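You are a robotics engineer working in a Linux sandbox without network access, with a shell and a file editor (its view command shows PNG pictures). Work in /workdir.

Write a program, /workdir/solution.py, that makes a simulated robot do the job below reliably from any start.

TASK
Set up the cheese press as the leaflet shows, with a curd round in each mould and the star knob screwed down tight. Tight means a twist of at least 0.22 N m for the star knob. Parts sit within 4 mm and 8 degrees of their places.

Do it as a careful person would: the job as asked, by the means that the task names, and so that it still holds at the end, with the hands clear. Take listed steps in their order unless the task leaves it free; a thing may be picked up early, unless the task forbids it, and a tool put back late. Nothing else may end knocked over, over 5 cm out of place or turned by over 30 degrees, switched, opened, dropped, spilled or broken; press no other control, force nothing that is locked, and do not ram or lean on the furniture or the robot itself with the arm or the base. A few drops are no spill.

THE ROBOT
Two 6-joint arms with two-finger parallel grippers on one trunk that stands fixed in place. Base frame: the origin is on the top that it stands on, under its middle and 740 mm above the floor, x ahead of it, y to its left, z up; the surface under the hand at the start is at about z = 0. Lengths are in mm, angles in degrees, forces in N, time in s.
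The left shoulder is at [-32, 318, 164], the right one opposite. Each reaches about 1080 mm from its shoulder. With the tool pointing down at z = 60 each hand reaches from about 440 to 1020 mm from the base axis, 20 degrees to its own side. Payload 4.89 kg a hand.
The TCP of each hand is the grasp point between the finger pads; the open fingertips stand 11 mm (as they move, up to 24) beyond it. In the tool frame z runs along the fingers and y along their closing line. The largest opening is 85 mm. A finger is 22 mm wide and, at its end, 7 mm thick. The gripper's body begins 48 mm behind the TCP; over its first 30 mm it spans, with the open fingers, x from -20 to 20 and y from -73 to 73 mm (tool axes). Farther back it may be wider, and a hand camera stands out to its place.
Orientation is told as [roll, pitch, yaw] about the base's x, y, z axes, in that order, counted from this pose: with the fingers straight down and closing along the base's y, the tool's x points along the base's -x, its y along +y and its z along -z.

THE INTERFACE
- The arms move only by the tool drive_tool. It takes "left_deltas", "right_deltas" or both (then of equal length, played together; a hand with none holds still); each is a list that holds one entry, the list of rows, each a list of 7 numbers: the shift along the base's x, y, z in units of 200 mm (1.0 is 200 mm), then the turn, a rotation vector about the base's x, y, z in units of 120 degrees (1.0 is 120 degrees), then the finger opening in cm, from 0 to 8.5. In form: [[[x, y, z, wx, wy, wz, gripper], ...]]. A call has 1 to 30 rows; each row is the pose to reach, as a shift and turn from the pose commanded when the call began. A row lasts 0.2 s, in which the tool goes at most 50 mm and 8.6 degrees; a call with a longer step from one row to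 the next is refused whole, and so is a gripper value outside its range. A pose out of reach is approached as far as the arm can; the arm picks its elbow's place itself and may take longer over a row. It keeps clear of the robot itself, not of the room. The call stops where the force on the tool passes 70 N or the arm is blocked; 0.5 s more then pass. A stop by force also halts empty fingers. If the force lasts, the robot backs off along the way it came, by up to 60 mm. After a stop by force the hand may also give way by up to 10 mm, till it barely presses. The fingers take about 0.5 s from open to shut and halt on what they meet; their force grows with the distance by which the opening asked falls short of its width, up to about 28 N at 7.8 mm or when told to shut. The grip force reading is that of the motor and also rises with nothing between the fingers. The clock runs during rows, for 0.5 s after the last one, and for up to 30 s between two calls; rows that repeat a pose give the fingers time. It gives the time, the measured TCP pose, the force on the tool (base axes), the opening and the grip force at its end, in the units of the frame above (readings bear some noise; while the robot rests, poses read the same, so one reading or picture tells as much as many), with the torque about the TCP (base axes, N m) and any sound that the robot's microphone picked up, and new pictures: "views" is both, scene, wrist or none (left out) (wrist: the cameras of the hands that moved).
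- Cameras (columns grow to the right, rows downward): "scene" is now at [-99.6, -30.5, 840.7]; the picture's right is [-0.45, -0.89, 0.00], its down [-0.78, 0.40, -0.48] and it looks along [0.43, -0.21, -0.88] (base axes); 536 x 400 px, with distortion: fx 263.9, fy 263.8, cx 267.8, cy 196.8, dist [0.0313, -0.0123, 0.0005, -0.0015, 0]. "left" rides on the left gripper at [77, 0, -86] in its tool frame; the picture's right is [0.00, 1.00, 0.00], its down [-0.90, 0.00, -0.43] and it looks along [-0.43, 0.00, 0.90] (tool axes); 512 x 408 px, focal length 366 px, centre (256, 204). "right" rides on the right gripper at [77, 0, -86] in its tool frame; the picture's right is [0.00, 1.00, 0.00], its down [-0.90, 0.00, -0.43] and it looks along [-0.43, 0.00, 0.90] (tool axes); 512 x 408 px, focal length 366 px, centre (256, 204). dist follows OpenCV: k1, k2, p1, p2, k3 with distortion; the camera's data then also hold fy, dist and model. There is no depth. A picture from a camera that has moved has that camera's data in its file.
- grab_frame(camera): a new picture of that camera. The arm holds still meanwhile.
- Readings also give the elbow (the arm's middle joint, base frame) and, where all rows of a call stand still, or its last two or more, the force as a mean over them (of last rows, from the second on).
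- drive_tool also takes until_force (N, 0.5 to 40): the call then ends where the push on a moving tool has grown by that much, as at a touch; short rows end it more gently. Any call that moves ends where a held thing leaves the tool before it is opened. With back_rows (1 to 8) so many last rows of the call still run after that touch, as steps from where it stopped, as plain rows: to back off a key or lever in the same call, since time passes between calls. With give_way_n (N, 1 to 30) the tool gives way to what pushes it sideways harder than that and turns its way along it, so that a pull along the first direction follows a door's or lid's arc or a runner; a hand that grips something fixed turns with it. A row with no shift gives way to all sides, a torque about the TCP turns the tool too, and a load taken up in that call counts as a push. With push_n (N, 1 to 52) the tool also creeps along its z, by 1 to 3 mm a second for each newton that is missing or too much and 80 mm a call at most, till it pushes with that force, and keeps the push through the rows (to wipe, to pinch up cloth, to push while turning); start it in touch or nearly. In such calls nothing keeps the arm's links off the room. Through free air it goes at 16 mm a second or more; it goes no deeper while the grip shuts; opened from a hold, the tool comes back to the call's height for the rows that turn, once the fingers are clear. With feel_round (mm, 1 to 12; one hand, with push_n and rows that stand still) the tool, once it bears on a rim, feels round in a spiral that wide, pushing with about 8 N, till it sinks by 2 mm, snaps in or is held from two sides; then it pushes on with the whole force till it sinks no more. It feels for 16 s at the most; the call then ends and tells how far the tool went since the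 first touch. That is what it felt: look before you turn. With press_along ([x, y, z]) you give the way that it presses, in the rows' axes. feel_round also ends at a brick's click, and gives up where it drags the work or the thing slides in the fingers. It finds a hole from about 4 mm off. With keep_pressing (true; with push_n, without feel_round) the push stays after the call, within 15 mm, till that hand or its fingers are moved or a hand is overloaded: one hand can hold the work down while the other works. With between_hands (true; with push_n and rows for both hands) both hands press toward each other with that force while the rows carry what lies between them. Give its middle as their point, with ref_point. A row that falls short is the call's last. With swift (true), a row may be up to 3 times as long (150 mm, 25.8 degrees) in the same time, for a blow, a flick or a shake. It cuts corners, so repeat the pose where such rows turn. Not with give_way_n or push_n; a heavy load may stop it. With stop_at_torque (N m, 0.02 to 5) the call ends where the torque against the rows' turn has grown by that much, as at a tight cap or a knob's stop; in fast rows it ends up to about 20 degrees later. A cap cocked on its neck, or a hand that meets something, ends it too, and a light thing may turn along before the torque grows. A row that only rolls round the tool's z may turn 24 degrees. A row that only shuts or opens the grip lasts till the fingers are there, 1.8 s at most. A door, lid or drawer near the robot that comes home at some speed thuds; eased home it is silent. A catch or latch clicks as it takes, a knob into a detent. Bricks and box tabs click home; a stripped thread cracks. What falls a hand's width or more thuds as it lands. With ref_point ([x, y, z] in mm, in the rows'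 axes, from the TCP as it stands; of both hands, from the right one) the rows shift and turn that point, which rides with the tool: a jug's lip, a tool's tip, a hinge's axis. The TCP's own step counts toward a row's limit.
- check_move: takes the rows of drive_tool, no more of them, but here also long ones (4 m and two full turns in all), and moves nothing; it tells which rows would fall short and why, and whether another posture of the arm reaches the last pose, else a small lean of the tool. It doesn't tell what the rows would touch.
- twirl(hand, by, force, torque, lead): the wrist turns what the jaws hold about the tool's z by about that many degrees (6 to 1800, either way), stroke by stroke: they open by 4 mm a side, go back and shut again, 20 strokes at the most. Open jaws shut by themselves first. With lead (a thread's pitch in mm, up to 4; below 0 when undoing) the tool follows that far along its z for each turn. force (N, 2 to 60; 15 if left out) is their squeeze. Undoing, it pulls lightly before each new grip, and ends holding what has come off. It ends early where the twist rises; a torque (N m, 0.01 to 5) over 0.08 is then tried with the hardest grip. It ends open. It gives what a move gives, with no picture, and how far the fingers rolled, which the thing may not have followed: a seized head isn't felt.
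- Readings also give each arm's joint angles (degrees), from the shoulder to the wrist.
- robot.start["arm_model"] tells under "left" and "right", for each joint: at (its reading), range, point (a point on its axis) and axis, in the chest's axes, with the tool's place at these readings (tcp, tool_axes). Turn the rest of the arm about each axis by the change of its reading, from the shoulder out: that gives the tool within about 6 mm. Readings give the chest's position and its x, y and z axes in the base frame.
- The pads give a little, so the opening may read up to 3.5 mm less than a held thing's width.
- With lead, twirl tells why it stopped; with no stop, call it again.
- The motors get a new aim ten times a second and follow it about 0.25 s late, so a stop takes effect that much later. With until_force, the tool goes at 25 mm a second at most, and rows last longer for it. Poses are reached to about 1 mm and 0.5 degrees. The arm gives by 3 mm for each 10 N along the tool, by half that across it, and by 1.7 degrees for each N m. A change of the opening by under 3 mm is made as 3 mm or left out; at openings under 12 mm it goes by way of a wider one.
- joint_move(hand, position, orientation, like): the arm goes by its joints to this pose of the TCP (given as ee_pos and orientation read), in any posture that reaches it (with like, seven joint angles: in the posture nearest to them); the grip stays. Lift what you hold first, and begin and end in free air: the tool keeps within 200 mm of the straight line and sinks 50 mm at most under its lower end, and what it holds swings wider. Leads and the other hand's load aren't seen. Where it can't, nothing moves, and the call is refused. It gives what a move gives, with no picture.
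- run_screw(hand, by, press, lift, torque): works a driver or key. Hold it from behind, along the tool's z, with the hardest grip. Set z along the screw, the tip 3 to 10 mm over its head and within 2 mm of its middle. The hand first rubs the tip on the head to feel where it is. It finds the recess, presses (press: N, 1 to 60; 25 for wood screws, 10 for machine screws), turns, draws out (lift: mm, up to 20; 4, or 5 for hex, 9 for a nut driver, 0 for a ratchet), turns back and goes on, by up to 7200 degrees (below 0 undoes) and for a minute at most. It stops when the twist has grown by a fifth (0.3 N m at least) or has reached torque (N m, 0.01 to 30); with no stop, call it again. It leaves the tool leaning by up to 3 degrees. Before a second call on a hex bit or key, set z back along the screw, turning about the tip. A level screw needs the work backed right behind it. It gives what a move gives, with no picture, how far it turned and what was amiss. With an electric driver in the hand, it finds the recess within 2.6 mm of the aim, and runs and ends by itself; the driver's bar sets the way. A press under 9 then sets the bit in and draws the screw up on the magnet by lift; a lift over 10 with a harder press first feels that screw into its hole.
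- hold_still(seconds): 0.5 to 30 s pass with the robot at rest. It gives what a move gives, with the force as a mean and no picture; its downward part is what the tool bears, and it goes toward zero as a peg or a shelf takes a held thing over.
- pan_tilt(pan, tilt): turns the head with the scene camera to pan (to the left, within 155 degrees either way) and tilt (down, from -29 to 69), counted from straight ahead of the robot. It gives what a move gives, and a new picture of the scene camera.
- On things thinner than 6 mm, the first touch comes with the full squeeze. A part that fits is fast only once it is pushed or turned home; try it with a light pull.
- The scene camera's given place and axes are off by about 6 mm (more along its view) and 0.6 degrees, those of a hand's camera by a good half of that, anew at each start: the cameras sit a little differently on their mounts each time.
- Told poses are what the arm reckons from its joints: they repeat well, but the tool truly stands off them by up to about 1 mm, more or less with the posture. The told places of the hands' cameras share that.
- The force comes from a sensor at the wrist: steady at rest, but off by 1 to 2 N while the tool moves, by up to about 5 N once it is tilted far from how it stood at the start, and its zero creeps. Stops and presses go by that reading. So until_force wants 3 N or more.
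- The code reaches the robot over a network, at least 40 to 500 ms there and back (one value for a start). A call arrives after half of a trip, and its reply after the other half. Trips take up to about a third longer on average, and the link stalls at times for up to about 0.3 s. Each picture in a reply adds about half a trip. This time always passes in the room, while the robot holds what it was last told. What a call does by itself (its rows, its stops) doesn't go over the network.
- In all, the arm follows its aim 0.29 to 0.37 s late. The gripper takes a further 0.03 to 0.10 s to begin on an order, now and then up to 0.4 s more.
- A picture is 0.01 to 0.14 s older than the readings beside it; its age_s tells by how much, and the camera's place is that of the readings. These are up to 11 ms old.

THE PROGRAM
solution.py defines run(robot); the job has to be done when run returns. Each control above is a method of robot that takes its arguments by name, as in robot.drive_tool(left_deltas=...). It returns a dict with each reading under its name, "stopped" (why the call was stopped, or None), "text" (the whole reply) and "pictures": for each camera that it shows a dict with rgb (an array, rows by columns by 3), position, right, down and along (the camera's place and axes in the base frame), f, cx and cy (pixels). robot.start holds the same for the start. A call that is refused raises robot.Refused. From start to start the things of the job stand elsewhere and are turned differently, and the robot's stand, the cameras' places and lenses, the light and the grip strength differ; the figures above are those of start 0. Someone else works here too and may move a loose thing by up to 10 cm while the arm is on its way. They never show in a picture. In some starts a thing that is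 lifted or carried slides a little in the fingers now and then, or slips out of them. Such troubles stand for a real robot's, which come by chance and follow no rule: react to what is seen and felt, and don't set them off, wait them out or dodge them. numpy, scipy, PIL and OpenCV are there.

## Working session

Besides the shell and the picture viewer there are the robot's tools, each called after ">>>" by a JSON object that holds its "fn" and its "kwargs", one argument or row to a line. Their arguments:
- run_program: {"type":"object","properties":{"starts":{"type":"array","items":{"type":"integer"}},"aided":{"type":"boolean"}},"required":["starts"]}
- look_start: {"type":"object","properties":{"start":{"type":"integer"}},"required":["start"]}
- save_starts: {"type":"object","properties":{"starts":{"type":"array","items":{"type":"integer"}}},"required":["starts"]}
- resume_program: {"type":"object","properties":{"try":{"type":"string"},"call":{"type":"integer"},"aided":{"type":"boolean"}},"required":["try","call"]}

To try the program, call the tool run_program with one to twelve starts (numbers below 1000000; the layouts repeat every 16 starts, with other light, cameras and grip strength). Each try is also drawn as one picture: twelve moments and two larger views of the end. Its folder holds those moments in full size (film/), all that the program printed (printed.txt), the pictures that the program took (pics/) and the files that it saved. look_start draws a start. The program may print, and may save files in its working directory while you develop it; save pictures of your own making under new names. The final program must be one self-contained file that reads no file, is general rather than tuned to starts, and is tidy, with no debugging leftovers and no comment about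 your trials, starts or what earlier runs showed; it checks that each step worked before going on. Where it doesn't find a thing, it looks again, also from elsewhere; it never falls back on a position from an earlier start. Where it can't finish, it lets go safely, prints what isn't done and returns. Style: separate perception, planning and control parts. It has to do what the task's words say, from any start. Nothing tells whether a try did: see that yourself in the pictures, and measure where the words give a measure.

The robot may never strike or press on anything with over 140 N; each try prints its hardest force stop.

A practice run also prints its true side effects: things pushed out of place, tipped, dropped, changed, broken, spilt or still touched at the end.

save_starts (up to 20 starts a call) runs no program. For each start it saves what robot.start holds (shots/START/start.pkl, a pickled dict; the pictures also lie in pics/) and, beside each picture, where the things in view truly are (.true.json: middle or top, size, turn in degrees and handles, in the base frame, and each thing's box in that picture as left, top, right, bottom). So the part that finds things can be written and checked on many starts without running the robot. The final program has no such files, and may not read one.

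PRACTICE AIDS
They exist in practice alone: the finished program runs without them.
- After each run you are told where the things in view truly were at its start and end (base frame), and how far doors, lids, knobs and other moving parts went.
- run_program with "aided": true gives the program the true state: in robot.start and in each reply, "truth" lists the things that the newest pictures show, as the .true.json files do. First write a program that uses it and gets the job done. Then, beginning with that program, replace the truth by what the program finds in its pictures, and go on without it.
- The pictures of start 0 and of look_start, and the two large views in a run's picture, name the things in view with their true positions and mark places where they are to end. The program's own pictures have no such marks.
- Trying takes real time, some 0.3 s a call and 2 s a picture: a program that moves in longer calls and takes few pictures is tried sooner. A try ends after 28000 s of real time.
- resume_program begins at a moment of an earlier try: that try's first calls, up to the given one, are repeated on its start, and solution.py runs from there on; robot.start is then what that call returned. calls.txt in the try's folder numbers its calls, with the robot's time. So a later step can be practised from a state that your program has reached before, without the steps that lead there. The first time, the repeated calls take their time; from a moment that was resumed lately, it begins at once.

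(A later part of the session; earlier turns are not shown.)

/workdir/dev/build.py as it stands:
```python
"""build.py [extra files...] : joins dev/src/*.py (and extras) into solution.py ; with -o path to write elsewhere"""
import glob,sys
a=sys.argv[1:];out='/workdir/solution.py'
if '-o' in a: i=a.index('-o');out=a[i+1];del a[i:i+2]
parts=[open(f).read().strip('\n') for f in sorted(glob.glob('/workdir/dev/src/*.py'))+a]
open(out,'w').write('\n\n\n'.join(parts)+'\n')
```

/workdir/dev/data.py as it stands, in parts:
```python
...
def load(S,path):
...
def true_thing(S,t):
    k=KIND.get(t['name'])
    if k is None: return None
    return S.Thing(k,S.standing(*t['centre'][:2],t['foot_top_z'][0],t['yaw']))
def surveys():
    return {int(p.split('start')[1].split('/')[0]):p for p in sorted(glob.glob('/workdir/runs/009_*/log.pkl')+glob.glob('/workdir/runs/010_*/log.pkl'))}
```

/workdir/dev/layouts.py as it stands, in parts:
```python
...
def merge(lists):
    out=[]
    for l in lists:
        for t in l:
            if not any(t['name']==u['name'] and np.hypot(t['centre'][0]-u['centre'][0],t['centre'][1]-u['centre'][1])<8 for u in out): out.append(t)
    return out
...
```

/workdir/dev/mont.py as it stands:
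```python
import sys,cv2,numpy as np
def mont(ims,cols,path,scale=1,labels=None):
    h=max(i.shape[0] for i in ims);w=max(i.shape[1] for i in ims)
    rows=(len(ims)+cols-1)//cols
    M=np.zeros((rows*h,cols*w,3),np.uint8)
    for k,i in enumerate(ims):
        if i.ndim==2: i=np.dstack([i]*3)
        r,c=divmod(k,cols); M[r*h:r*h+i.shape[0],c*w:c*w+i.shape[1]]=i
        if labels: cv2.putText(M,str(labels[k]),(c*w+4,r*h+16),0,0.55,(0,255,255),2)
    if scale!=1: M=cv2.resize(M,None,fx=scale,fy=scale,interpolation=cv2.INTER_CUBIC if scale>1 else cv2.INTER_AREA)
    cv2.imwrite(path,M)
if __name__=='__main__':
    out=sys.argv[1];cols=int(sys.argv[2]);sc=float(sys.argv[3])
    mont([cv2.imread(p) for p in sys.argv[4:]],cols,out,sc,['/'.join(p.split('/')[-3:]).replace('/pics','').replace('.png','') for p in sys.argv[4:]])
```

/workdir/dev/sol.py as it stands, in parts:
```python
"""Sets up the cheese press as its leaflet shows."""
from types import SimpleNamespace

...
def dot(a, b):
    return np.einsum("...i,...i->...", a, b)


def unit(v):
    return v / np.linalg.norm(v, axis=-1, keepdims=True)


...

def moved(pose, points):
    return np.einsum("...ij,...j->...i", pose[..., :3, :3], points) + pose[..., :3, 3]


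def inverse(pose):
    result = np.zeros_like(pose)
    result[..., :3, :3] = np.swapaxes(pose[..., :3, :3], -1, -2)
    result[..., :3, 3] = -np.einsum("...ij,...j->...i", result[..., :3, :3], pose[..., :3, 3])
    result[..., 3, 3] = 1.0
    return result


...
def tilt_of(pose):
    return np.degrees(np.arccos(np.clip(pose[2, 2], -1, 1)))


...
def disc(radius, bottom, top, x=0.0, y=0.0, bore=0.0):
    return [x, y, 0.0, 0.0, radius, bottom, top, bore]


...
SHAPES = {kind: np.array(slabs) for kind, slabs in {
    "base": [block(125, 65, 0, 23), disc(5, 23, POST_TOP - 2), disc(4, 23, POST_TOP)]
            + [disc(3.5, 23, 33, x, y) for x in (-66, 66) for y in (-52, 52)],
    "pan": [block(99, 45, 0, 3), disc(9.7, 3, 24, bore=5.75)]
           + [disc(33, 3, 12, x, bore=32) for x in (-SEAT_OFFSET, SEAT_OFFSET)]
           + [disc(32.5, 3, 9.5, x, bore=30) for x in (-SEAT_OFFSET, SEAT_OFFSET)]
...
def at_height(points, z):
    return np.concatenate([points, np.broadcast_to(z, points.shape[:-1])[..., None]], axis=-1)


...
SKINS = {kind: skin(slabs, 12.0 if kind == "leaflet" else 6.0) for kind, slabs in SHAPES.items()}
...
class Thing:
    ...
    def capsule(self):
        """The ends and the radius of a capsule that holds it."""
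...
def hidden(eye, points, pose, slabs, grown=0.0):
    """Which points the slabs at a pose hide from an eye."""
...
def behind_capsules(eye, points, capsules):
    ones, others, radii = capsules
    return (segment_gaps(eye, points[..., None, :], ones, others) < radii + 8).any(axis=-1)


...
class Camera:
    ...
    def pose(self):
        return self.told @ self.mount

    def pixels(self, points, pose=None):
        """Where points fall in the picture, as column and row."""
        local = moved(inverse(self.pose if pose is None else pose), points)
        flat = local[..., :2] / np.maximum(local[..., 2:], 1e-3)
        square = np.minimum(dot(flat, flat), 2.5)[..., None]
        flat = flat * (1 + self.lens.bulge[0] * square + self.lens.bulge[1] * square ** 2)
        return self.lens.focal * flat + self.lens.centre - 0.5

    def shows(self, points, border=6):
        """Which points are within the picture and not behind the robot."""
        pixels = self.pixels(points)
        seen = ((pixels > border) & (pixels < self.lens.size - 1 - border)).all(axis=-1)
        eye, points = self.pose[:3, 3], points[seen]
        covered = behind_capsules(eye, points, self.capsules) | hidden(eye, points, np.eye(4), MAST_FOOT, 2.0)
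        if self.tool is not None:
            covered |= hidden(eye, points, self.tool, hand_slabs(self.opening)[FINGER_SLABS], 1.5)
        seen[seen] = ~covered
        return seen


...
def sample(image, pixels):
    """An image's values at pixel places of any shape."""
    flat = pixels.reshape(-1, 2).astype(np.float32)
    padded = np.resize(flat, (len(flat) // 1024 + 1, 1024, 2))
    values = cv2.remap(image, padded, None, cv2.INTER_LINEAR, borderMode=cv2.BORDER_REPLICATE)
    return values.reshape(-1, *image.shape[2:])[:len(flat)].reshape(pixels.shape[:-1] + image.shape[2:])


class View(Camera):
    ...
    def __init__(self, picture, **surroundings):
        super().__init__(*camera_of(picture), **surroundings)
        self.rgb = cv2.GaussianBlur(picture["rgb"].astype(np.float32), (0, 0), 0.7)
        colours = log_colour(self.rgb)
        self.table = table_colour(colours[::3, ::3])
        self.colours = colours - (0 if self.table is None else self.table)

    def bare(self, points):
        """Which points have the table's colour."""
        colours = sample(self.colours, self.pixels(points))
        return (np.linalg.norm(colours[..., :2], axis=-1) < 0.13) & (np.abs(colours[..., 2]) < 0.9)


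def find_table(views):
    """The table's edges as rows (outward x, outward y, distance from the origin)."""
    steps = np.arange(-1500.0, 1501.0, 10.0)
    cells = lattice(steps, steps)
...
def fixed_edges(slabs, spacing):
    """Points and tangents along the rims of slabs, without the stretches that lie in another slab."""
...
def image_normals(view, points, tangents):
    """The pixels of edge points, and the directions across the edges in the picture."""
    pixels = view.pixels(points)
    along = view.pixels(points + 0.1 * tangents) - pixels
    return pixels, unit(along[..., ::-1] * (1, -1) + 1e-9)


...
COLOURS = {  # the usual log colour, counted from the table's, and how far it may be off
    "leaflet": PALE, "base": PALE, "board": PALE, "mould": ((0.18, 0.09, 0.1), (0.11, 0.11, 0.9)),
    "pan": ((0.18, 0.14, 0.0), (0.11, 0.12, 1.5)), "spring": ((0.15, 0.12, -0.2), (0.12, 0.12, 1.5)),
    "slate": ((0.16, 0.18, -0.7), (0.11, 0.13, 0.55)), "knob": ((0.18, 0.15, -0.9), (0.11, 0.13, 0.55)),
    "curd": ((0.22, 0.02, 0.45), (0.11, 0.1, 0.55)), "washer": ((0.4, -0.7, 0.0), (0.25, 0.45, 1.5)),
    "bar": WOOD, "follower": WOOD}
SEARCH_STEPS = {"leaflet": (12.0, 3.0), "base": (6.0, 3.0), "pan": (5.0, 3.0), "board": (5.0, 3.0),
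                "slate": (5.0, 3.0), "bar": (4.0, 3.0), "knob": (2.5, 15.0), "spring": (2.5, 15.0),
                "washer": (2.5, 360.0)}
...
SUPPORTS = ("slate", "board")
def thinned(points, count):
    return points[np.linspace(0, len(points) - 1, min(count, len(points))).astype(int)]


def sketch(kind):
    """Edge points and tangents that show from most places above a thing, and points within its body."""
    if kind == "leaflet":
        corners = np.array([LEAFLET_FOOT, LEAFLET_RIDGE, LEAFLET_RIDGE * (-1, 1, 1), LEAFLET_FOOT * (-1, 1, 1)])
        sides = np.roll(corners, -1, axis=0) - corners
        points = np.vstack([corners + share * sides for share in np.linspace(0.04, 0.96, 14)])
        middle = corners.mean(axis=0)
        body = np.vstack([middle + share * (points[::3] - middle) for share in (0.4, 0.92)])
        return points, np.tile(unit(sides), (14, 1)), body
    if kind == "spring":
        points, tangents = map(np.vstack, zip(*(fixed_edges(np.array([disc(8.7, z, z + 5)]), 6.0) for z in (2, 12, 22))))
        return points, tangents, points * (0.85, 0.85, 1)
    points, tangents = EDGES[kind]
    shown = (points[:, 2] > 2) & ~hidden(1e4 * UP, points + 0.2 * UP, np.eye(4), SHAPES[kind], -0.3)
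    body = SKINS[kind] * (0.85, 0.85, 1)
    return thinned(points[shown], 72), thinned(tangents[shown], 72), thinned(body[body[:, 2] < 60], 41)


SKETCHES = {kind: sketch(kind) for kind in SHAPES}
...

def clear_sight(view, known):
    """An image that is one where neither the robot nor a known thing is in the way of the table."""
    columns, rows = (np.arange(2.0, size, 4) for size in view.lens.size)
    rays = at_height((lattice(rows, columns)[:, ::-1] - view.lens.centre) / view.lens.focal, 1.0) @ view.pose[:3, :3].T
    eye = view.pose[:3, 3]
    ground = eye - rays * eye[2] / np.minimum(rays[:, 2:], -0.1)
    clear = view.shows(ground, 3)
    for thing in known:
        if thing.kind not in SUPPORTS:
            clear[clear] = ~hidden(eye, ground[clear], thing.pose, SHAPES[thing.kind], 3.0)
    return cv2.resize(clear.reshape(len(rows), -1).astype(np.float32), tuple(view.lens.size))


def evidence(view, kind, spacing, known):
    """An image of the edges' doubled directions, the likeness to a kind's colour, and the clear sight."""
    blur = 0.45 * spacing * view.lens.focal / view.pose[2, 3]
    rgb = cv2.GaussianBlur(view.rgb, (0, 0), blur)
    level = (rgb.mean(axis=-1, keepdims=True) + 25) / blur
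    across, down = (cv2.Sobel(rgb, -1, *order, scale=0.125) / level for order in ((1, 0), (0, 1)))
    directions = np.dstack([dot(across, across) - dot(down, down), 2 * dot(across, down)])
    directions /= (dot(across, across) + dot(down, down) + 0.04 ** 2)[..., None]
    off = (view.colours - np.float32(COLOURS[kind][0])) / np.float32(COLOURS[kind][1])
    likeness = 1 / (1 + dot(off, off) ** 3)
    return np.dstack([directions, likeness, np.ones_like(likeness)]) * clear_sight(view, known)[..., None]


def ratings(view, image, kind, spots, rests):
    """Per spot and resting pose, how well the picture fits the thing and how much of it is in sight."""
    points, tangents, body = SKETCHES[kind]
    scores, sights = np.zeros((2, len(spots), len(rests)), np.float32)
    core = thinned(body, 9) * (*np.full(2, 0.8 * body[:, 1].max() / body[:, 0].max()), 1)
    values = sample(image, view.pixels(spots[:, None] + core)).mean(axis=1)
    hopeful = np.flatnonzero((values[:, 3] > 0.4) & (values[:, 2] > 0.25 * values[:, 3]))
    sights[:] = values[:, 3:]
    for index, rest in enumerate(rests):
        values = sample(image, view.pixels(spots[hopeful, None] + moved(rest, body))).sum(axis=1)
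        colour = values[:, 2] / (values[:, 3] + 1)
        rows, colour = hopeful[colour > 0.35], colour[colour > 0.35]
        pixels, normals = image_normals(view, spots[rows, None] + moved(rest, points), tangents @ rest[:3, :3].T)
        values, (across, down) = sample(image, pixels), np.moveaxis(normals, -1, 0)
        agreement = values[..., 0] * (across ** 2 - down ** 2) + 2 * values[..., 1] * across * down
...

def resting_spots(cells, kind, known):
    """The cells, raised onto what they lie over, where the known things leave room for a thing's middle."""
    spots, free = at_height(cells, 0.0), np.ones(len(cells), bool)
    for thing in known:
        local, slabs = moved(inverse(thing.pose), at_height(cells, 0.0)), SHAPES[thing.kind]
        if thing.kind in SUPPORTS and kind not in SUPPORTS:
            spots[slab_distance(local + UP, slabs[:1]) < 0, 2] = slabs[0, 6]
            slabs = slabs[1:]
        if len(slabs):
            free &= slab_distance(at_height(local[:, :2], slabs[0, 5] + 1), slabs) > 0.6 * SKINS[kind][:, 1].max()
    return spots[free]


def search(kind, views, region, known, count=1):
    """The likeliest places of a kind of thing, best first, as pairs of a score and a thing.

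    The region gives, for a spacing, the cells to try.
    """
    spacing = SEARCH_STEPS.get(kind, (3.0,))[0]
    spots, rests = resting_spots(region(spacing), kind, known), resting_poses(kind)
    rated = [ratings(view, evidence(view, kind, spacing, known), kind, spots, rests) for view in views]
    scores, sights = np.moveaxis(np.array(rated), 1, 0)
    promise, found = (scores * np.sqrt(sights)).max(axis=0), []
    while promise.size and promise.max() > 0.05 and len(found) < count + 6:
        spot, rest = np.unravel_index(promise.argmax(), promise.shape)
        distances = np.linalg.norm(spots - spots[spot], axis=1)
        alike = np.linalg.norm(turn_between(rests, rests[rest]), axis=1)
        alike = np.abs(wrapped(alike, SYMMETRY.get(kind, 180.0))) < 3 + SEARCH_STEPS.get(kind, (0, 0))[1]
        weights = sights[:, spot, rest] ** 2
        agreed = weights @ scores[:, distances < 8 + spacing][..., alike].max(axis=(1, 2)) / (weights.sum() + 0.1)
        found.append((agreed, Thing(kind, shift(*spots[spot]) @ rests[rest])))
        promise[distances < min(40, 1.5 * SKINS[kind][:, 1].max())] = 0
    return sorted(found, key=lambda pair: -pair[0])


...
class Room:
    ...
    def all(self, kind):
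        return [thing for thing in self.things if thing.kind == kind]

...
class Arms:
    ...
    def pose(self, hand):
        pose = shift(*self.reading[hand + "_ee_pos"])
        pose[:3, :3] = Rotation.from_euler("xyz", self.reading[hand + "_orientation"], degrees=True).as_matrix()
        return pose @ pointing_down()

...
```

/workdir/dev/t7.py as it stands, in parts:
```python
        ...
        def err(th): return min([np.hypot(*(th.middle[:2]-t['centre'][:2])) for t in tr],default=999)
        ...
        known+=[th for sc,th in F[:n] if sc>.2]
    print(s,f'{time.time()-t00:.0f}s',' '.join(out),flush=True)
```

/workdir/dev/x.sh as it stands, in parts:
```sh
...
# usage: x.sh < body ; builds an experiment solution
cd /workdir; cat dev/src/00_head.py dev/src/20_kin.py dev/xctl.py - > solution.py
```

View /workdir/view/a.png

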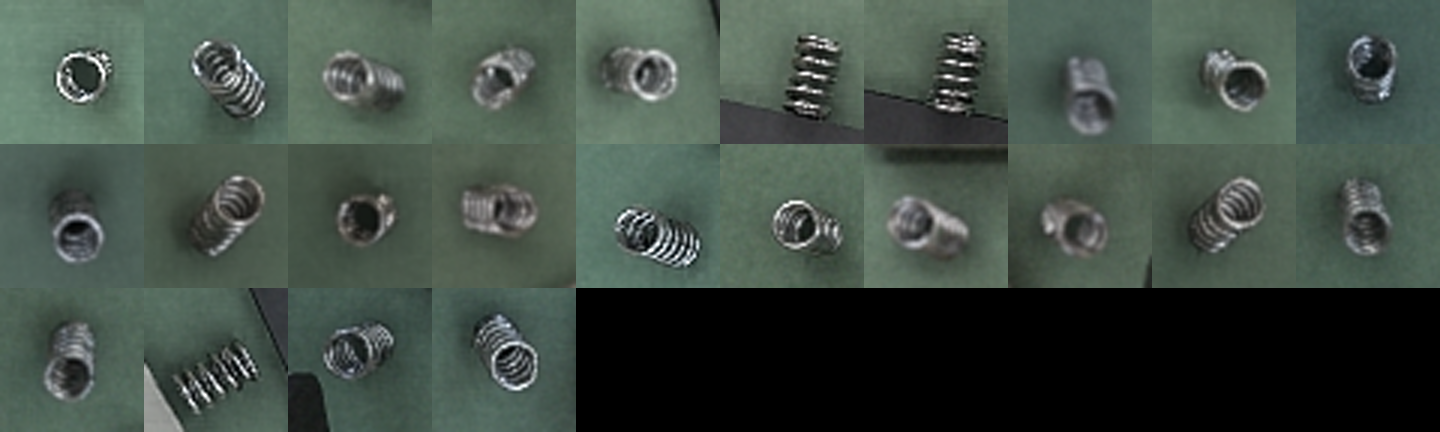

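```bash
cd /workdir/dev && python3 - <<'E'
p='src/00_head.py';s=open(p).read()
s=s.replace('''def moved(pose, points):
    return np.einsum("...ij,...j->...i", pose[..., :3, :3], points) + pose[..., :3, 3]
''','''def moved(pose, points):
    if pose.ndim == 2:
        return (np.reshape(points, (-1, 3)) @ pose[:3, :3].T + pose[:3, 3]).reshape(np.shape(points))
    return np.einsum("...ij,...j->...i", pose[..., :3, :3], points) + pose[..., :3, 3]
''')
s=s.replace("return v / np.linalg.norm(v, axis=-1, keepdims=True)","return v / np.sqrt(dot(v, v))[..., None]")
open(p,'w').write(s)
p='src/10_view.py';s=open(p).read()
a=s.index('    def pixels(self');b=s.index('    def shows(')
s=s[:a]+'''    def pixels(self, points):
        """Where points fall in the picture, as column and row."""
        to_camera = inverse(self.pose)
        local = to_camera[:3, :3] @ points.reshape(-1, 3).T + to_camera[:3, 3:]
        flat = local[:2] / np.maximum(local[2], 1e-3)
        if self.lens.bulge[0]:
            square = np.minimum(flat[0] ** 2 + flat[1] ** 2, 2.5)
            flat *= 1 + self.lens.bulge[0] * square + self.lens.bulge[1] * square ** 2
        return (self.lens.focal * flat + self.lens.centre[:, None] - 0.5).T.reshape(*points.shape[:-1], 2)

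'''+s[b:]
s=s.replace('''    flat = pixels.reshape(-1, 2).astype(np.float32)
    padded = np.resize(flat, (len(flat) // 1024 + 1, 1024, 2))
    values = cv2.remap(image, padded, None, cv2.INTER_LINEAR, borderMode=cv2.BORDER_REPLICATE)
    return values.reshape(-1, *image.shape[2:])[:len(flat)].reshape(pixels.shape[:-1] + image.shape[2:])
''','''    count = pixels.size // 2
    rows = np.zeros((count // 1024 + 1, 1024, 2), np.float32)
    rows.reshape(-1, 2)[:count] = pixels.reshape(-1, 2).clip(-2, 4000)
    values = cv2.remap(image, rows, None, cv2.INTER_LINEAR, borderMode=cv2.BORDER_REPLICATE)
    return values.reshape(-1, *image.shape[2:])[:count].reshape(pixels.shape[:-1] + image.shape[2:])
''')
s=s.replace('''        self.colours = colours - (0 if self.table is None else self.table)
''','''        self.colours = colours - (0 if self.table is None else self.table)

    @cached_property
    def ground(self):
        """A coarse grid over the picture, cast onto the table, and where the robot leaves it in sight."""
        columns, rows = (np.arange(2.0, size, 4) for size in self.lens.size)
        flat = (np.dstack(np.meshgrid(columns, rows)) - self.lens.centre) / self.lens.focal
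        eye, rays = self.pose[:3, 3], at_height(flat, 1.0) @ self.pose[:3, :3].T
        points = eye - rays * eye[2] / np.minimum(rays[..., 2:], -0.1)
        return points, self.shows(points, 3)
''')
open(p,'w').write(s)
p='src/00_head.py';s=open(p).read()
s=s.replace("from types import","from functools import cached_property\nfrom types import");open(p,'w').write(s)
p='src/14_search.py';s=open(p).read()
a=s.index('def clear_sight');b=s.index('def resting_spots')
s=s[:a]+'''def clear_sight(view, known):
    """An image that is one where neither the robot nor a known thing is in the way of the table."""
    (ground, clear), eye = view.ground, view.pose[:3, 3]
    clear = clear.copy()
    for thing in known:
        if thing.kind not in SUPPORTS:
            near = clear & behind_capsules(eye, ground, [np.array([part]) for part in thing.capsule()])
            clear[near] = ~hidden(eye, ground[near], thing.pose, SHAPES[thing.kind], 3.0)
    return cv2.resize(clear.astype(np.float32), tuple(view.lens.size))


def evidence(view, kind, spacing, known):
    """An image of the edges' doubled directions, the likeness to a kind's colour, and the clear sight."""
    scale = view.lens.focal / view.pose[2, 3]

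    def blurred(image, millimetres):
        return cv2.GaussianBlur(image, (0, 0), millimetres * scale)

    rgb = blurred(view.rgb, 0.45 * spacing)
    across, down = (cv2.Sobel(rgb, -1, *order, scale=0.45 * spacing * scale / 8) for order in ((1, 0), (0, 1)))
    wide, high, slant = dot(across, across), dot(down, down), dot(across, down)
    strength = wide + high + (0.04 * (rgb[..., 1] + 25)) ** 2
    off = (view.colours - np.float32(COLOURS[kind][0])) / np.float32(COLOURS[kind][1])
    likeness, clear = 1 / (1 + dot(off, off) ** 3), clear_sight(view, known)
    if kind == "spring":  # a small patch of rough grey with none round it
        brightness = view.colours[..., 2]
        roughness = blurred(np.abs(brightness - blurred(brightness, 2.0)), 2.0)
        likeness *= clear * roughness ** 2 / (roughness ** 2 + 0.04 ** 2)
        likeness = (3.0 * (blurred(likeness, 4.0) - 2 * blurred(likeness, 20.0))).clip(0, 1.5)
    return cv2.merge([clear * (wide - high) / strength, clear * 2 * slant / strength, clear * likeness, clear])


def ratings(view, kind, spacing, spots, rests, known):
    """Per spot and resting pose, how well the picture fits the thing and how much of it is in sight."""
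    points, tangents, body = SKETCHES[kind]
    scores, sights = np.zeros((2, len(spots), len(rests)), np.float32)
    framed = np.flatnonzero((np.abs(view.pixels(spots) - view.lens.centre) < view.lens.centre + 20).all(axis=1))
    if not len(framed):
        return scores, sights
    image = evidence(view, kind, spacing, known)

    def averaged(rows, offsets):
        return sample(image, view.pixels(spots[rows] + offsets[:, None])).mean(axis=0).T[2:]

    colour, sight = averaged(framed, thinned(body, 9) * (*np.full(2, 0.8 * body[:, 1].max() / body[:, 0].max()), 1))
    sights[framed], hopeful = sight[:, None], framed[(sight > 0.4) & (colour > 0.45 * sight)]
    for index, rest in enumerate(rests):
        colour, sight = averaged(hopeful, moved(rest, body))
        rows, colour = hopeful[colour > 0.5 * sight], (colour / (sight + 0.03))[colour > 0.5 * sight]
        pixels, normals = image_normals(view, spots[rows] + moved(rest, points)[:, None], tangents[:, None] @ rest[:3, :3].T)
        values, (across, down) = sample(image, pixels), np.moveaxis(normals, -1, 0)
        agreement = values[..., 0] * (across ** 2 - down ** 2) + 2 * values[..., 1] * across * down
        sights[rows, index] = values[..., 3].mean(axis=0)
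        scores[rows, index] = colour * agreement.mean(axis=0) / (sights[rows, index] + 0.1)
    return scores, sights


'''+s[b:]
s=s.replace("rated = [ratings(view, evidence(view, kind, spacing, known), kind, spots, rests) for view in views]","rated = [ratings(view, kind, spacing, spots, rests, known) for view in views]")
s=s.replace("thinned(points[shown], 72), thinned(tangents[shown], 72), thinned(body[body[:, 2] < 60], 41)","thinned(points[shown], 60), thinned(tangents[shown], 60), thinned(body[body[:, 2] < 60], 29)")
s=s.replace('''"pan": (5.0, 3.0), "board": (5.0, 3.0),
                "slate": (5.0, 3.0), "bar": (4.0, 3.0)''','''"pan": (5.0, 4.0), "board": (5.0, 4.0),
                "slate": (5.0, 4.0), "bar": (4.0, 4.0)''')
open(p,'w').write(s)
E
export OMP_NUM_THREADS=1 OPENBLAS_NUM_THREADS=1
python3 build.py -o sol.py && (python3 t7.py 0 2 4 5 6 8 10 & python3 t7.py 11 13 14 15 3 7 9 12; wait);  python3 -m cProfile -s cumtime t7.py 0 | head -32
```

```text
0 16s leaf 0.37|0.28 base 0.63|0.31 pan 0.52|0.21 boar 0.53|0.28 slat 0.40|0.25 bar 0.63|0.31 moul 0.63,0.63|0.23 foll 0.47,0.43| curd 0.55,0.54|0.07 knob 0.48|0.09 wash 0.64| spri 0.24|0.08
11 18s leaf 0.56!15|0.35 base 0.55|0.27 pan 0.45|0.17 boar 0.57|0.33 slat 0.65|0.36 bar 0.60|0.31 moul 0.59,0.57|0.14 foll 0.50,0.45| curd 0.59,0.46|0.16 knob 0.46|0.17 wash 0.56| spri 0.20|0.18*
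13 16s leaf 0.57|0.34 base 0.57|0.27 pan 0.52|0.16 boar 0.49|0.29 slat 0.37|0.20 bar 0.60|0.30 moul 0.64,0.57|0.22 foll 0.46,0.45| curd 0.54,0.36|0.10 knob 0.45|0.09 wash 0.69| spri 0.21|0.14
2 23s leaf 0.50|0.29 base 0.58|0.26 pan 0.44|0.19 boar 0.61|0.30 slat 0.60|0.36 bar 0.56|0.23 moul 0.66,0.61|0.13 foll 0.50,0.47| curd 0.51,0.47|0.08 knob 0.36|0.08 wash 0.64| spri 0.24|0.20
14 17s leaf 0.38!27|0.29 base 0.53|0.26 pan 0.59|0.16 boar 0.62|0.30 slat 0.50|0.18 bar 0.61|0.29 moul 0.62,0.52|0.25 foll 0.48,0.43| curd 0.62,0.49|0.07 knob 0.44|0.17 wash 0.61| spri 0.20!435|0.07
4 20s leaf 0.59!16|0.32 base 0.54|0.30 pan 0.47|0.17 boar 0.42!13|0.34 slat 0.45|0.15 bar 0.66|0.33 moul 0.58,0.51|0.21 foll 0.50,0.39| curd 0.58,0.46|0.12 knob 0.22|0.13 wash 0.52| spri 0.16!13|0.13
15 21s leaf 0.57|0.47 base 0.61|0.30 pan 0.45|0.22 boar 0.59|0.31 slat 0.63|0.35 bar 0.60|0.30 moul 0.58,0.51|0.15 foll 0.46,0.45| curd 0.52,0.49|0.06 knob 0.47|0.08 wash 0.71| spri 0.30|0.10
5 20s leaf 0.51|0.26 base 0.47|0.27 pan 0.58|0.25 boar 0.53|0.26 slat 0.66|0.34 bar 0.65|0.27 moul 0.62,0.57|0.14 foll 0.49,0.42| curd 0.56,0.50|0.08 knob 0.52|0.16 wash 0.58| spri 0.28|0.16
3 15s leaf 0.44!20|0.30 base 0.54|0.26 pan 0.50|0.24 boar 0.48|0.30 slat 0.57|0.29 bar 0.59|0.29 moul 0.62,0.54|0.14 foll 0.52,0.49| curd 0.51,0.44|0.07 knob 0.41!12|0.12 wash 0.56| spri 0.19|0.15
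6 19s leaf 0.42!22|0.24 base 0.61|0.29 pan 0.47|0.22 boar 0.55|0.27 slat 0.52|0.22 bar 0.65|0.26 moul 0.64,0.63|0.18 foll 0.50,0.48| curd 0.51,0.43|0.12 knob 0.48|0.08 wash 0.65| spri 0.35|0.24*
7 12s leaf 0.51!12|0.43 base 0.52|0.29 pan 0.46|0.19 boar 0.59|0.29 slat 0.68|0.33 bar 0.64|0.29 moul 0.61,0.59|0.22 foll 0.51,0.46| curd 0.56,0.51|0.15 knob 0.46|0.08 wash 0.69| spri 0.25|0.24*
9 15s leaf 0.46!19|0.31 base 0.50|0.27 pan 0.52|0.23 boar 0.41|0.17 slat 0.56|0.22 bar 0.62|0.30 moul 0.64,0.58|0.25 foll 0.45,0.40| curd 0.51,0.39|0.10 knob 0.42|0.08 wash 0.61| spri 0.32|0.20
8 20s leaf 0.61!12|0.30 base 0.56|0.35 pan 0.47|0.24 boar 0.55|0.28 slat 0.48|0.22 bar 0.56|0.29 moul 0.60,0.59|0.25 foll 0.50,0.42| curd 0.61,0.53|0.17 knob 0.44|0.18 wash 0.69| spri 0.22|0.15
12 13s leaf 0.55|0.29 base 0.56|0.31 pan 0.45|0.32 boar 0.59|0.30 slat 0.39|0.24 bar 0.66|0.26 moul 0.64,0.55|0.19 foll 0.49,0.44| curd 0.55,0.49|0.12 knob 0.45|0.07 wash 0.72| spri 0.14|0.12*
10 18s leaf 0.47|0.31 base 0.51|0.34 pan 0.55|0.15 boar 0.57|0.30 slat 0.49|0.29 bar 0.49|0.25 moul 0.55,0.54|0.24 foll 0.51,0.48| curd 0.50,0.49|0.09 knob 0.43|0.17 wash 0.47| spri 0.09|0.08
0 16s leaf 0.37|0.28 base 0.63|0.31 pan 0.52|0.21 boar 0.53|0.28 slat 0.40|0.25 bar 0.63|0.31 moul 0.63,0.63|0.23 foll 0.47,0.43| curd 0.55,0.54|0.07 knob 0.48|0.09 wash 0.64| spri 0.24|0.08
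         1704912 function calls (1688352 primitive calls) in 16.804 seconds

   Ordered by: cumulative time

   ncalls  tottime  percall  cumtime  percall filename:lineno(function)
    433/1    0.010    0.000   16.805   16.805 {built-in method builtins.exec}
        1    0.008    0.008   16.805   16.805 t7.py:1(<module>)
       12    0.217    0.018   15.539    1.295 sol.py:663(search)
      159    0.960    0.006   12.978    0.082 sol.py:625(ratings)
      159    1.001    0.006    5.414    0.034 sol.py:604(evidence)
     5472    0.688    0.000    3.434    0.001 sol.py:634(averaged)
      159    0.062    0.000    2.616    0.016 sol.py:593(clear_sight)
    10798    0.404    0.000    2.489    0.000 sol.py:351(sample)
       64    0.006    0.000    2.139    0.033 __init__.py:1(<module>)
    16299    1.632    0.000    2.104    0.000 sol.py:320(pixels)
    10798    1.857    0.000    1.857    0.000 {remap}
     5313    0.355    0.000    1.610    0.000 sol.py:464(image_normals)
      848    0.034    0.000    1.557    0.002 sol.py:283(behind_capsules)
      848    0.815    0.001    1.507    0.002 sol.py:768(segment_gaps)
    28719    0.023    0.000    1.356    0.000 einsumfunc.py:1057(einsum)
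    28719    1.333    0.000    1.333    0.000 {built-in method numpy._core._multiarray_umath.c_einsum}
    10190    0.040    0.000    1.321    0.000 sol.py:26(dot)
       12    0.025    0.002    1.295    0.108 sol.py:650(resting_spots)
      350    0.944    0.003    1.112    0.003 sol.py:168(slab_distance)
       29    0.010    0.000    0.871    0.030 sol.py:330(shows)
    542/2    0.006    0.000    0.814    0.407 <frozen importlib._bootstrap>:1349(_find_and_load)
    541/2    0.003    0.000    0.814    0.407 <frozen importlib._bootstrap>:1304(_find_and_load_unlocked)
    520/2    0.003    0.000    0.813    0.407 <frozen importlib._bootstrap>:911(_load_unlocked)
    418/2    0.002    0.000    0.813    0.407 <frozen importlib._bootstrap_external>:1017(exec_module)
   1289/6    0.012    0.000    0.813    0.135 <frozen importlib._bootstrap>:480(_call_with_frames_removed)
       16    0.001    0.000    0.805    0.050 functools.py:1009(__get__)
```

```bash
cd /workdir/dev && cat > t8.py <<'E'
import sol as S,data,numpy as np,cv2
from mont import mont
ims=[]
for s in (14,10,12,3):
    V=data.load(S,data.surveys()[s]);T=data.merge([v.truth for v in V])
    known=[data.true_thing(S,t) for t in T if t['name'] in data.KIND and t['name']!='press spring']
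    c=np.array([t['centre'] for t in T if t['name']=='press spring'],float)
    W=[v for v in V if v.cam!='scene' and v.shows(c,10)[0]][:2]
    for v in W:
        e=S.evidence(v,'spring',2.5,known)
        ims+=[v.raw[...,::-1],(e[...,2]*170).clip(0,255).astype(np.uint8)]
mont(ims,4,'../view/a.png',0.8)
E
python3 t8.py
```

```text
(no output)
```

View /workdir/view/a.png

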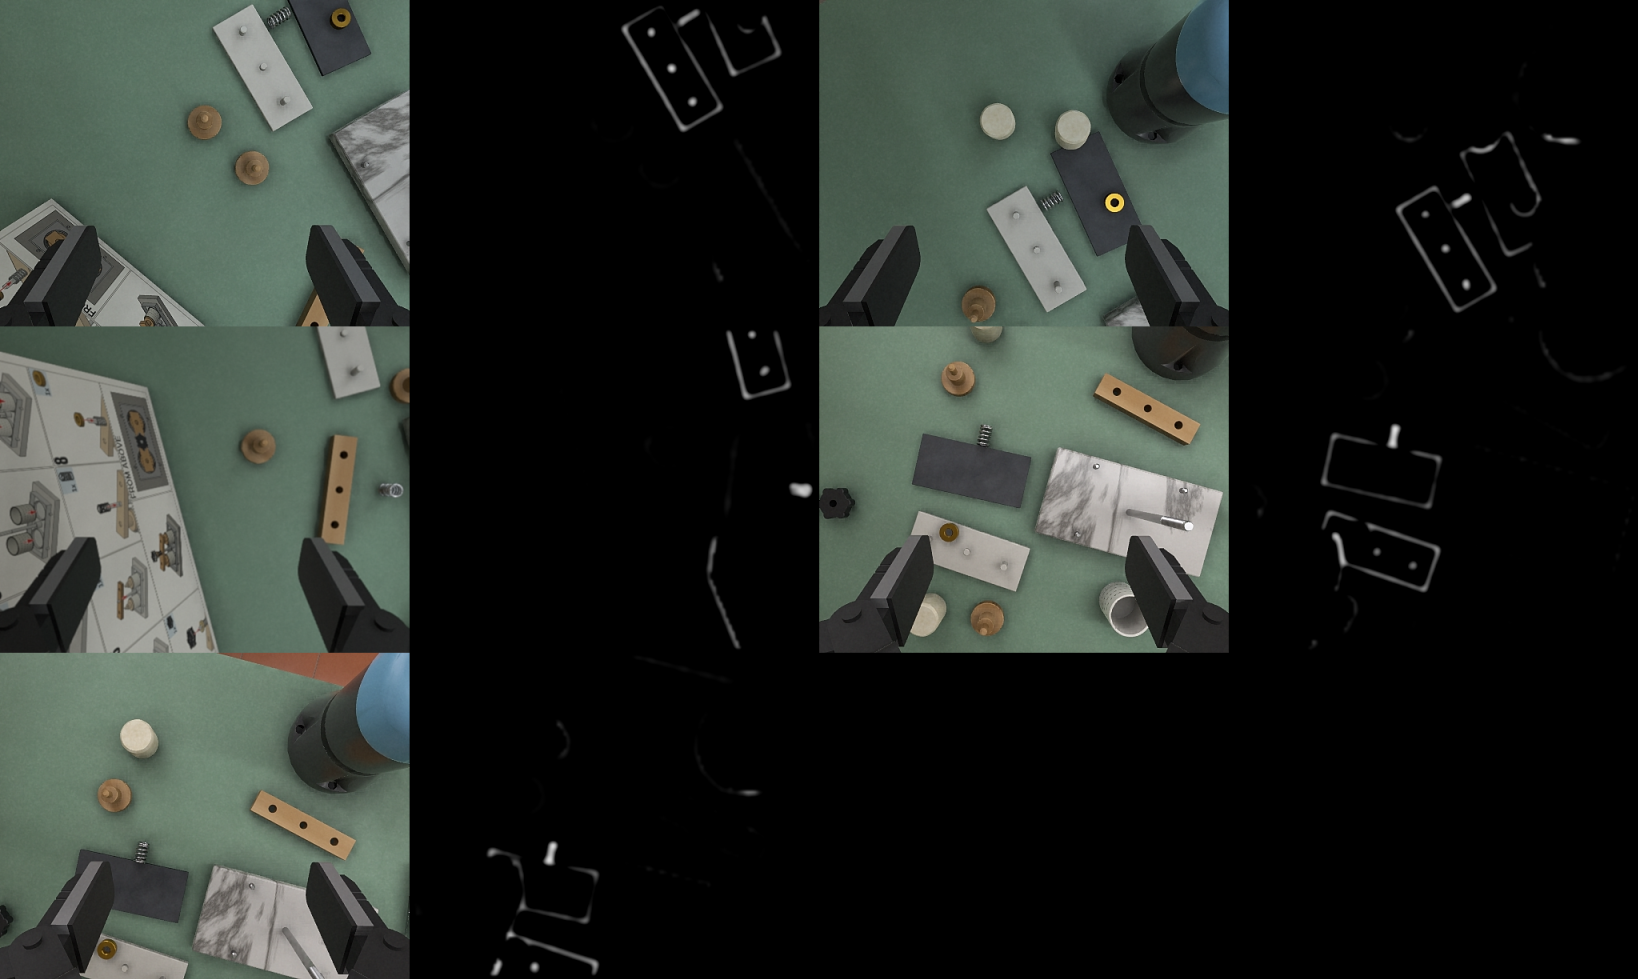

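```bash
cd /workdir/dev && python3 - <<'E'
p='src/14_search.py';s=open(p).read()
a=s.index('    if kind == "spring":  # a small');b=s.index('    return cv2.merge')
s=s[:a]+'''    if kind == "spring":  # a small patch where slopes of brightness cancel each other, as they do across wires
        slopes = np.dstack(np.gradient(blurred(view.colours[..., 2], 0.3))) * scale * clear[..., None]
        mean = blurred(slopes, 3.5)
        wiry = blurred(np.sqrt(dot(slopes, slopes)), 3.5) - np.sqrt(dot(mean, mean))
        wiry = wiry ** 2 / (wiry ** 2 + 0.05 ** 2)
        likeness = (1.5 * wiry - 2 * blurred(wiry, 25.0)).clip(0) * (0.5 + 0.5 * blurred(likeness, 3.0))
'''+s[b:]
open(p,'w').write(s)
E
python3 build.py -o sol.py; sed -i 's/for s in (14,10,12,3)/for s in (14,13,12,3,6)/' t8.py; python3 t8.py
```

```text
Traceback (most recent call last):
  File "/workdir/dev/t8.py", line 10, in <module>
    e=S.evidence(v,'spring',2.5,known)
  File "/workdir/dev/sol.py", line 623, in evidence
    return cv2.merge([clear * (wide - high) / strength, clear * 2 * slant / strength, clear * likeness, clear])
           ~~~~~~~~~^^^^^^^^^^^^^^^^^^^^^^^^^^^^^^^^^^^^^^^^^^^^^^^^^^^^^^^^^^^^^^^^^^^^^^^^^^^^^^^^^^^^^^^^^^^
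cv2.error: OpenCV(4.12.0) /io/opencv/modules/core/src/merge.dispatch.cpp:130: error: (-215:Assertion failed) mv[i].size == mv[0].size && mv[i].depth() == depth in function 'merge'
```

View /workdir/view/a.png

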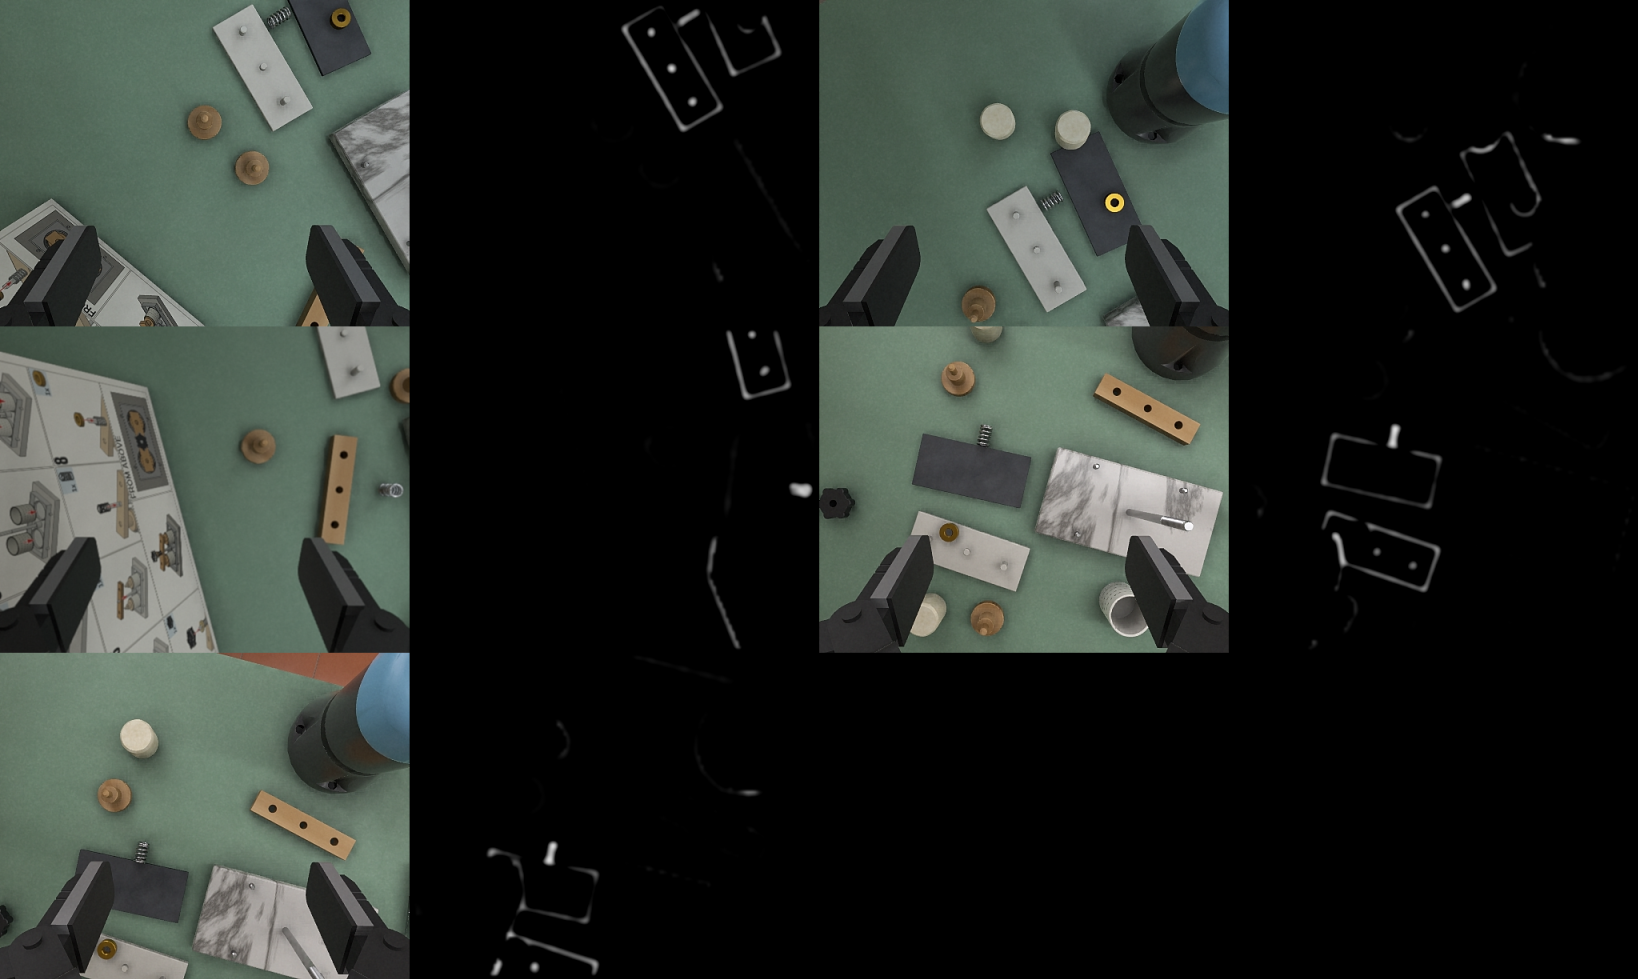

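```bash
cd /workdir/dev && sed -i 's/    scale = view.lens.focal \/ view.pose\[2, 3\]/    scale = float(view.lens.focal \/ view.pose[2, 3])/' src/14_search.py && python3 build.py -o sol.py; python3 t8.py
```

```text
(no output)
```

View /workdir/view/a.png

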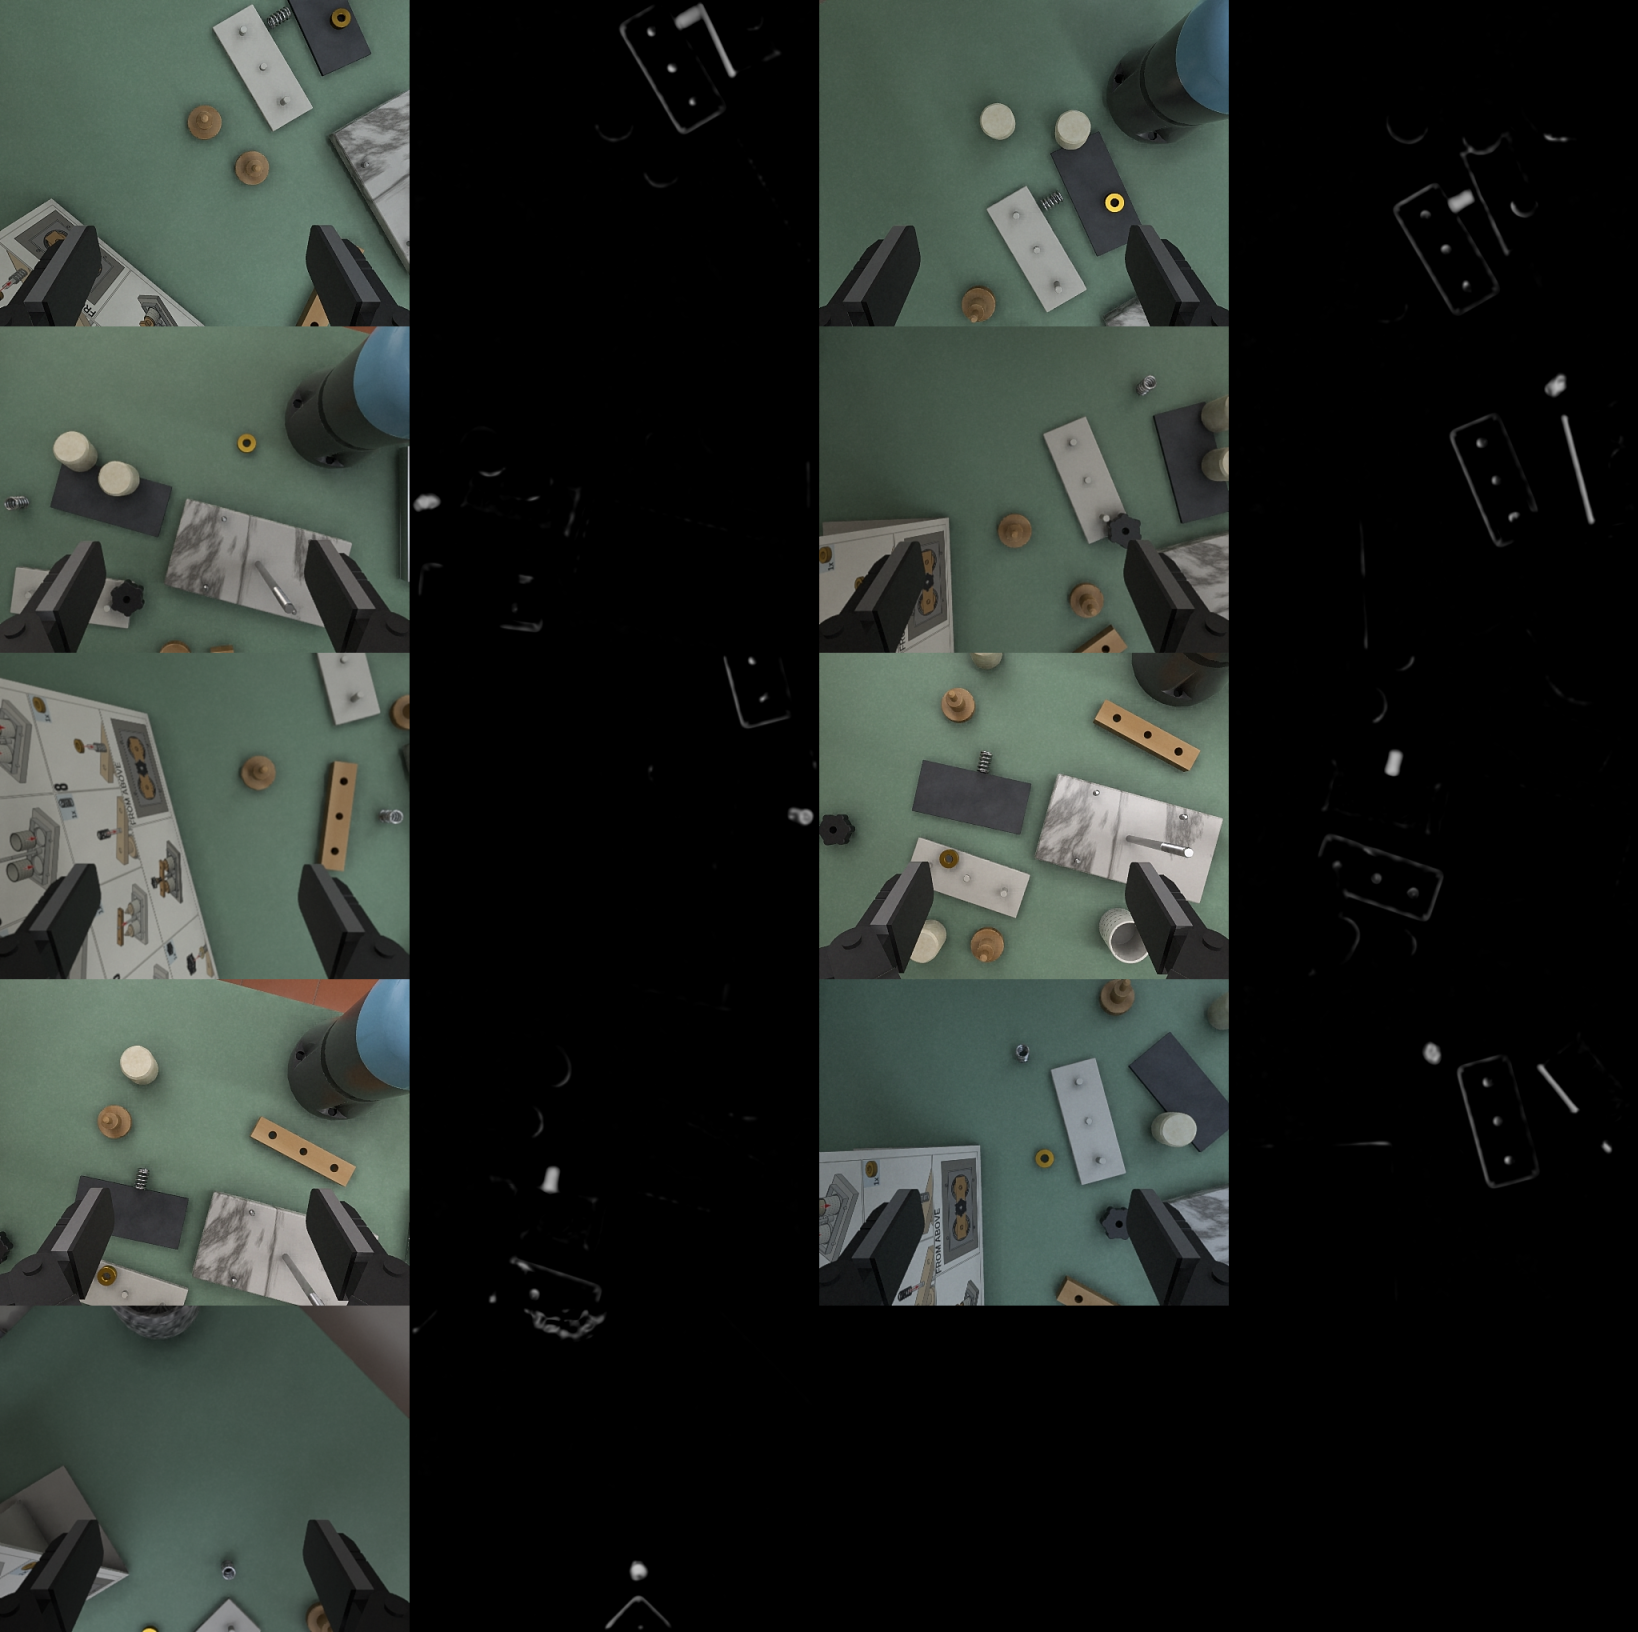

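```bash
cd /workdir/dev && python3 - <<'E'
p='src/14_search.py';s=open(p).read()
s=s.replace('''        wiry = wiry ** 2 / (wiry ** 2 + 0.05 ** 2)
        likeness = (1.5 * wiry - 2 * blurred(wiry, 25.0)).clip(0) * (0.5 + 0.5 * blurred(likeness, 3.0))
''','''        wiry = cv2.morphologyEx(wiry ** 2 / (wiry ** 2 + 0.04 ** 2), cv2.MORPH_OPEN,
                                cv2.getStructuringElement(cv2.MORPH_ELLIPSE, (2 * round(7 * scale) + 1,) * 2))
        likeness = (2 * wiry - 3 * blurred(wiry, 25.0)).clip(0) * (0.5 + 0.5 * blurred(likeness, 3.0))
''')
s=s.replace('''        points, tangents = map(np.vstack, zip(*(fixed_edges(np.array([disc(8.7, z, z + 5)]), 6.0) for z in (2, 12, 22))))
        return points, tangents, points * (0.85, 0.85, 1)
''','''        points, tangents = map(np.vstack, zip(*(fixed_edges(np.array([disc(radius, z, 29)]), 6.0)
                                                for radius, z in ((9.9, 2), (7.2, 20), (9.9, 11)))))
        return points, tangents, thinned(SKINS[kind] * (0.7, 0.7, 1), 29)
''')
open(p,'w').write(s)
s=open('t7.py').read()
s=s.replace("        known+=","        if kind=='spring': out.append(str([(round(S.tilt_of(th.pose)),round(err(th))) for sc,th in F[:3]]))\n        known+=").replace("' '.join(out)","' '.join(out[int(os.environ.get('K',0)):])").replace("import sol","import os,sol")
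open('t7.py','w').write(s)
E
export OMP_NUM_THREADS=1 OPENBLAS_NUM_THREADS=1 K=11
python3 build.py -o sol.py && (python3 t7.py 0 2 4 5 6 8 10 & python3 t7.py 11 13 14 15 3 7 9 12; wait)
```

```text
0 18s spri 0.26|0.10 [(0, 2), (0, 14), (0, 16)]
11 20s spri 0.22|0.15* [(0, 5), (90, 11), (90, 16)]
13 19s spri 0.24|0.11 [(0, 3), (90, 14), (0, 19)]
2 23s spri 0.27|0.24* [(0, 6), (0, 10), (90, 16)]
14 20s spri 0.31!12|0.22* [(90, 12), (0, 4), (90, 19)]
4 22s spri 0.15| [(0, 10)]
15 24s spri 0.32|0.20 [(0, 4), (90, 18), (90, 18)]
5 22s spri 0.24|0.10 [(0, 4), (90, 16)]
3 17s spri 0.26|0.25 [(0, 10), (0, 16), (90, 5)]
6 20s spri 0.30|0.13 [(0, 2), (90, 13), (90, 17)]
7 15s spri 0.25|0.12 [(0, 2), (90, 17), (90, 509)]
8 23s spri 0.22|0.19* [(0, 9), (90, 11), (90, 8)]
9 17s spri 0.30|0.13* [(0, 5), (90, 10)]
12 14s spri 0.23|0.06 [(0, 3), (90, 22)]
10 20s spri 0.11!996|0.07 [(90, 996), (90, 982), (0, 926)]
```

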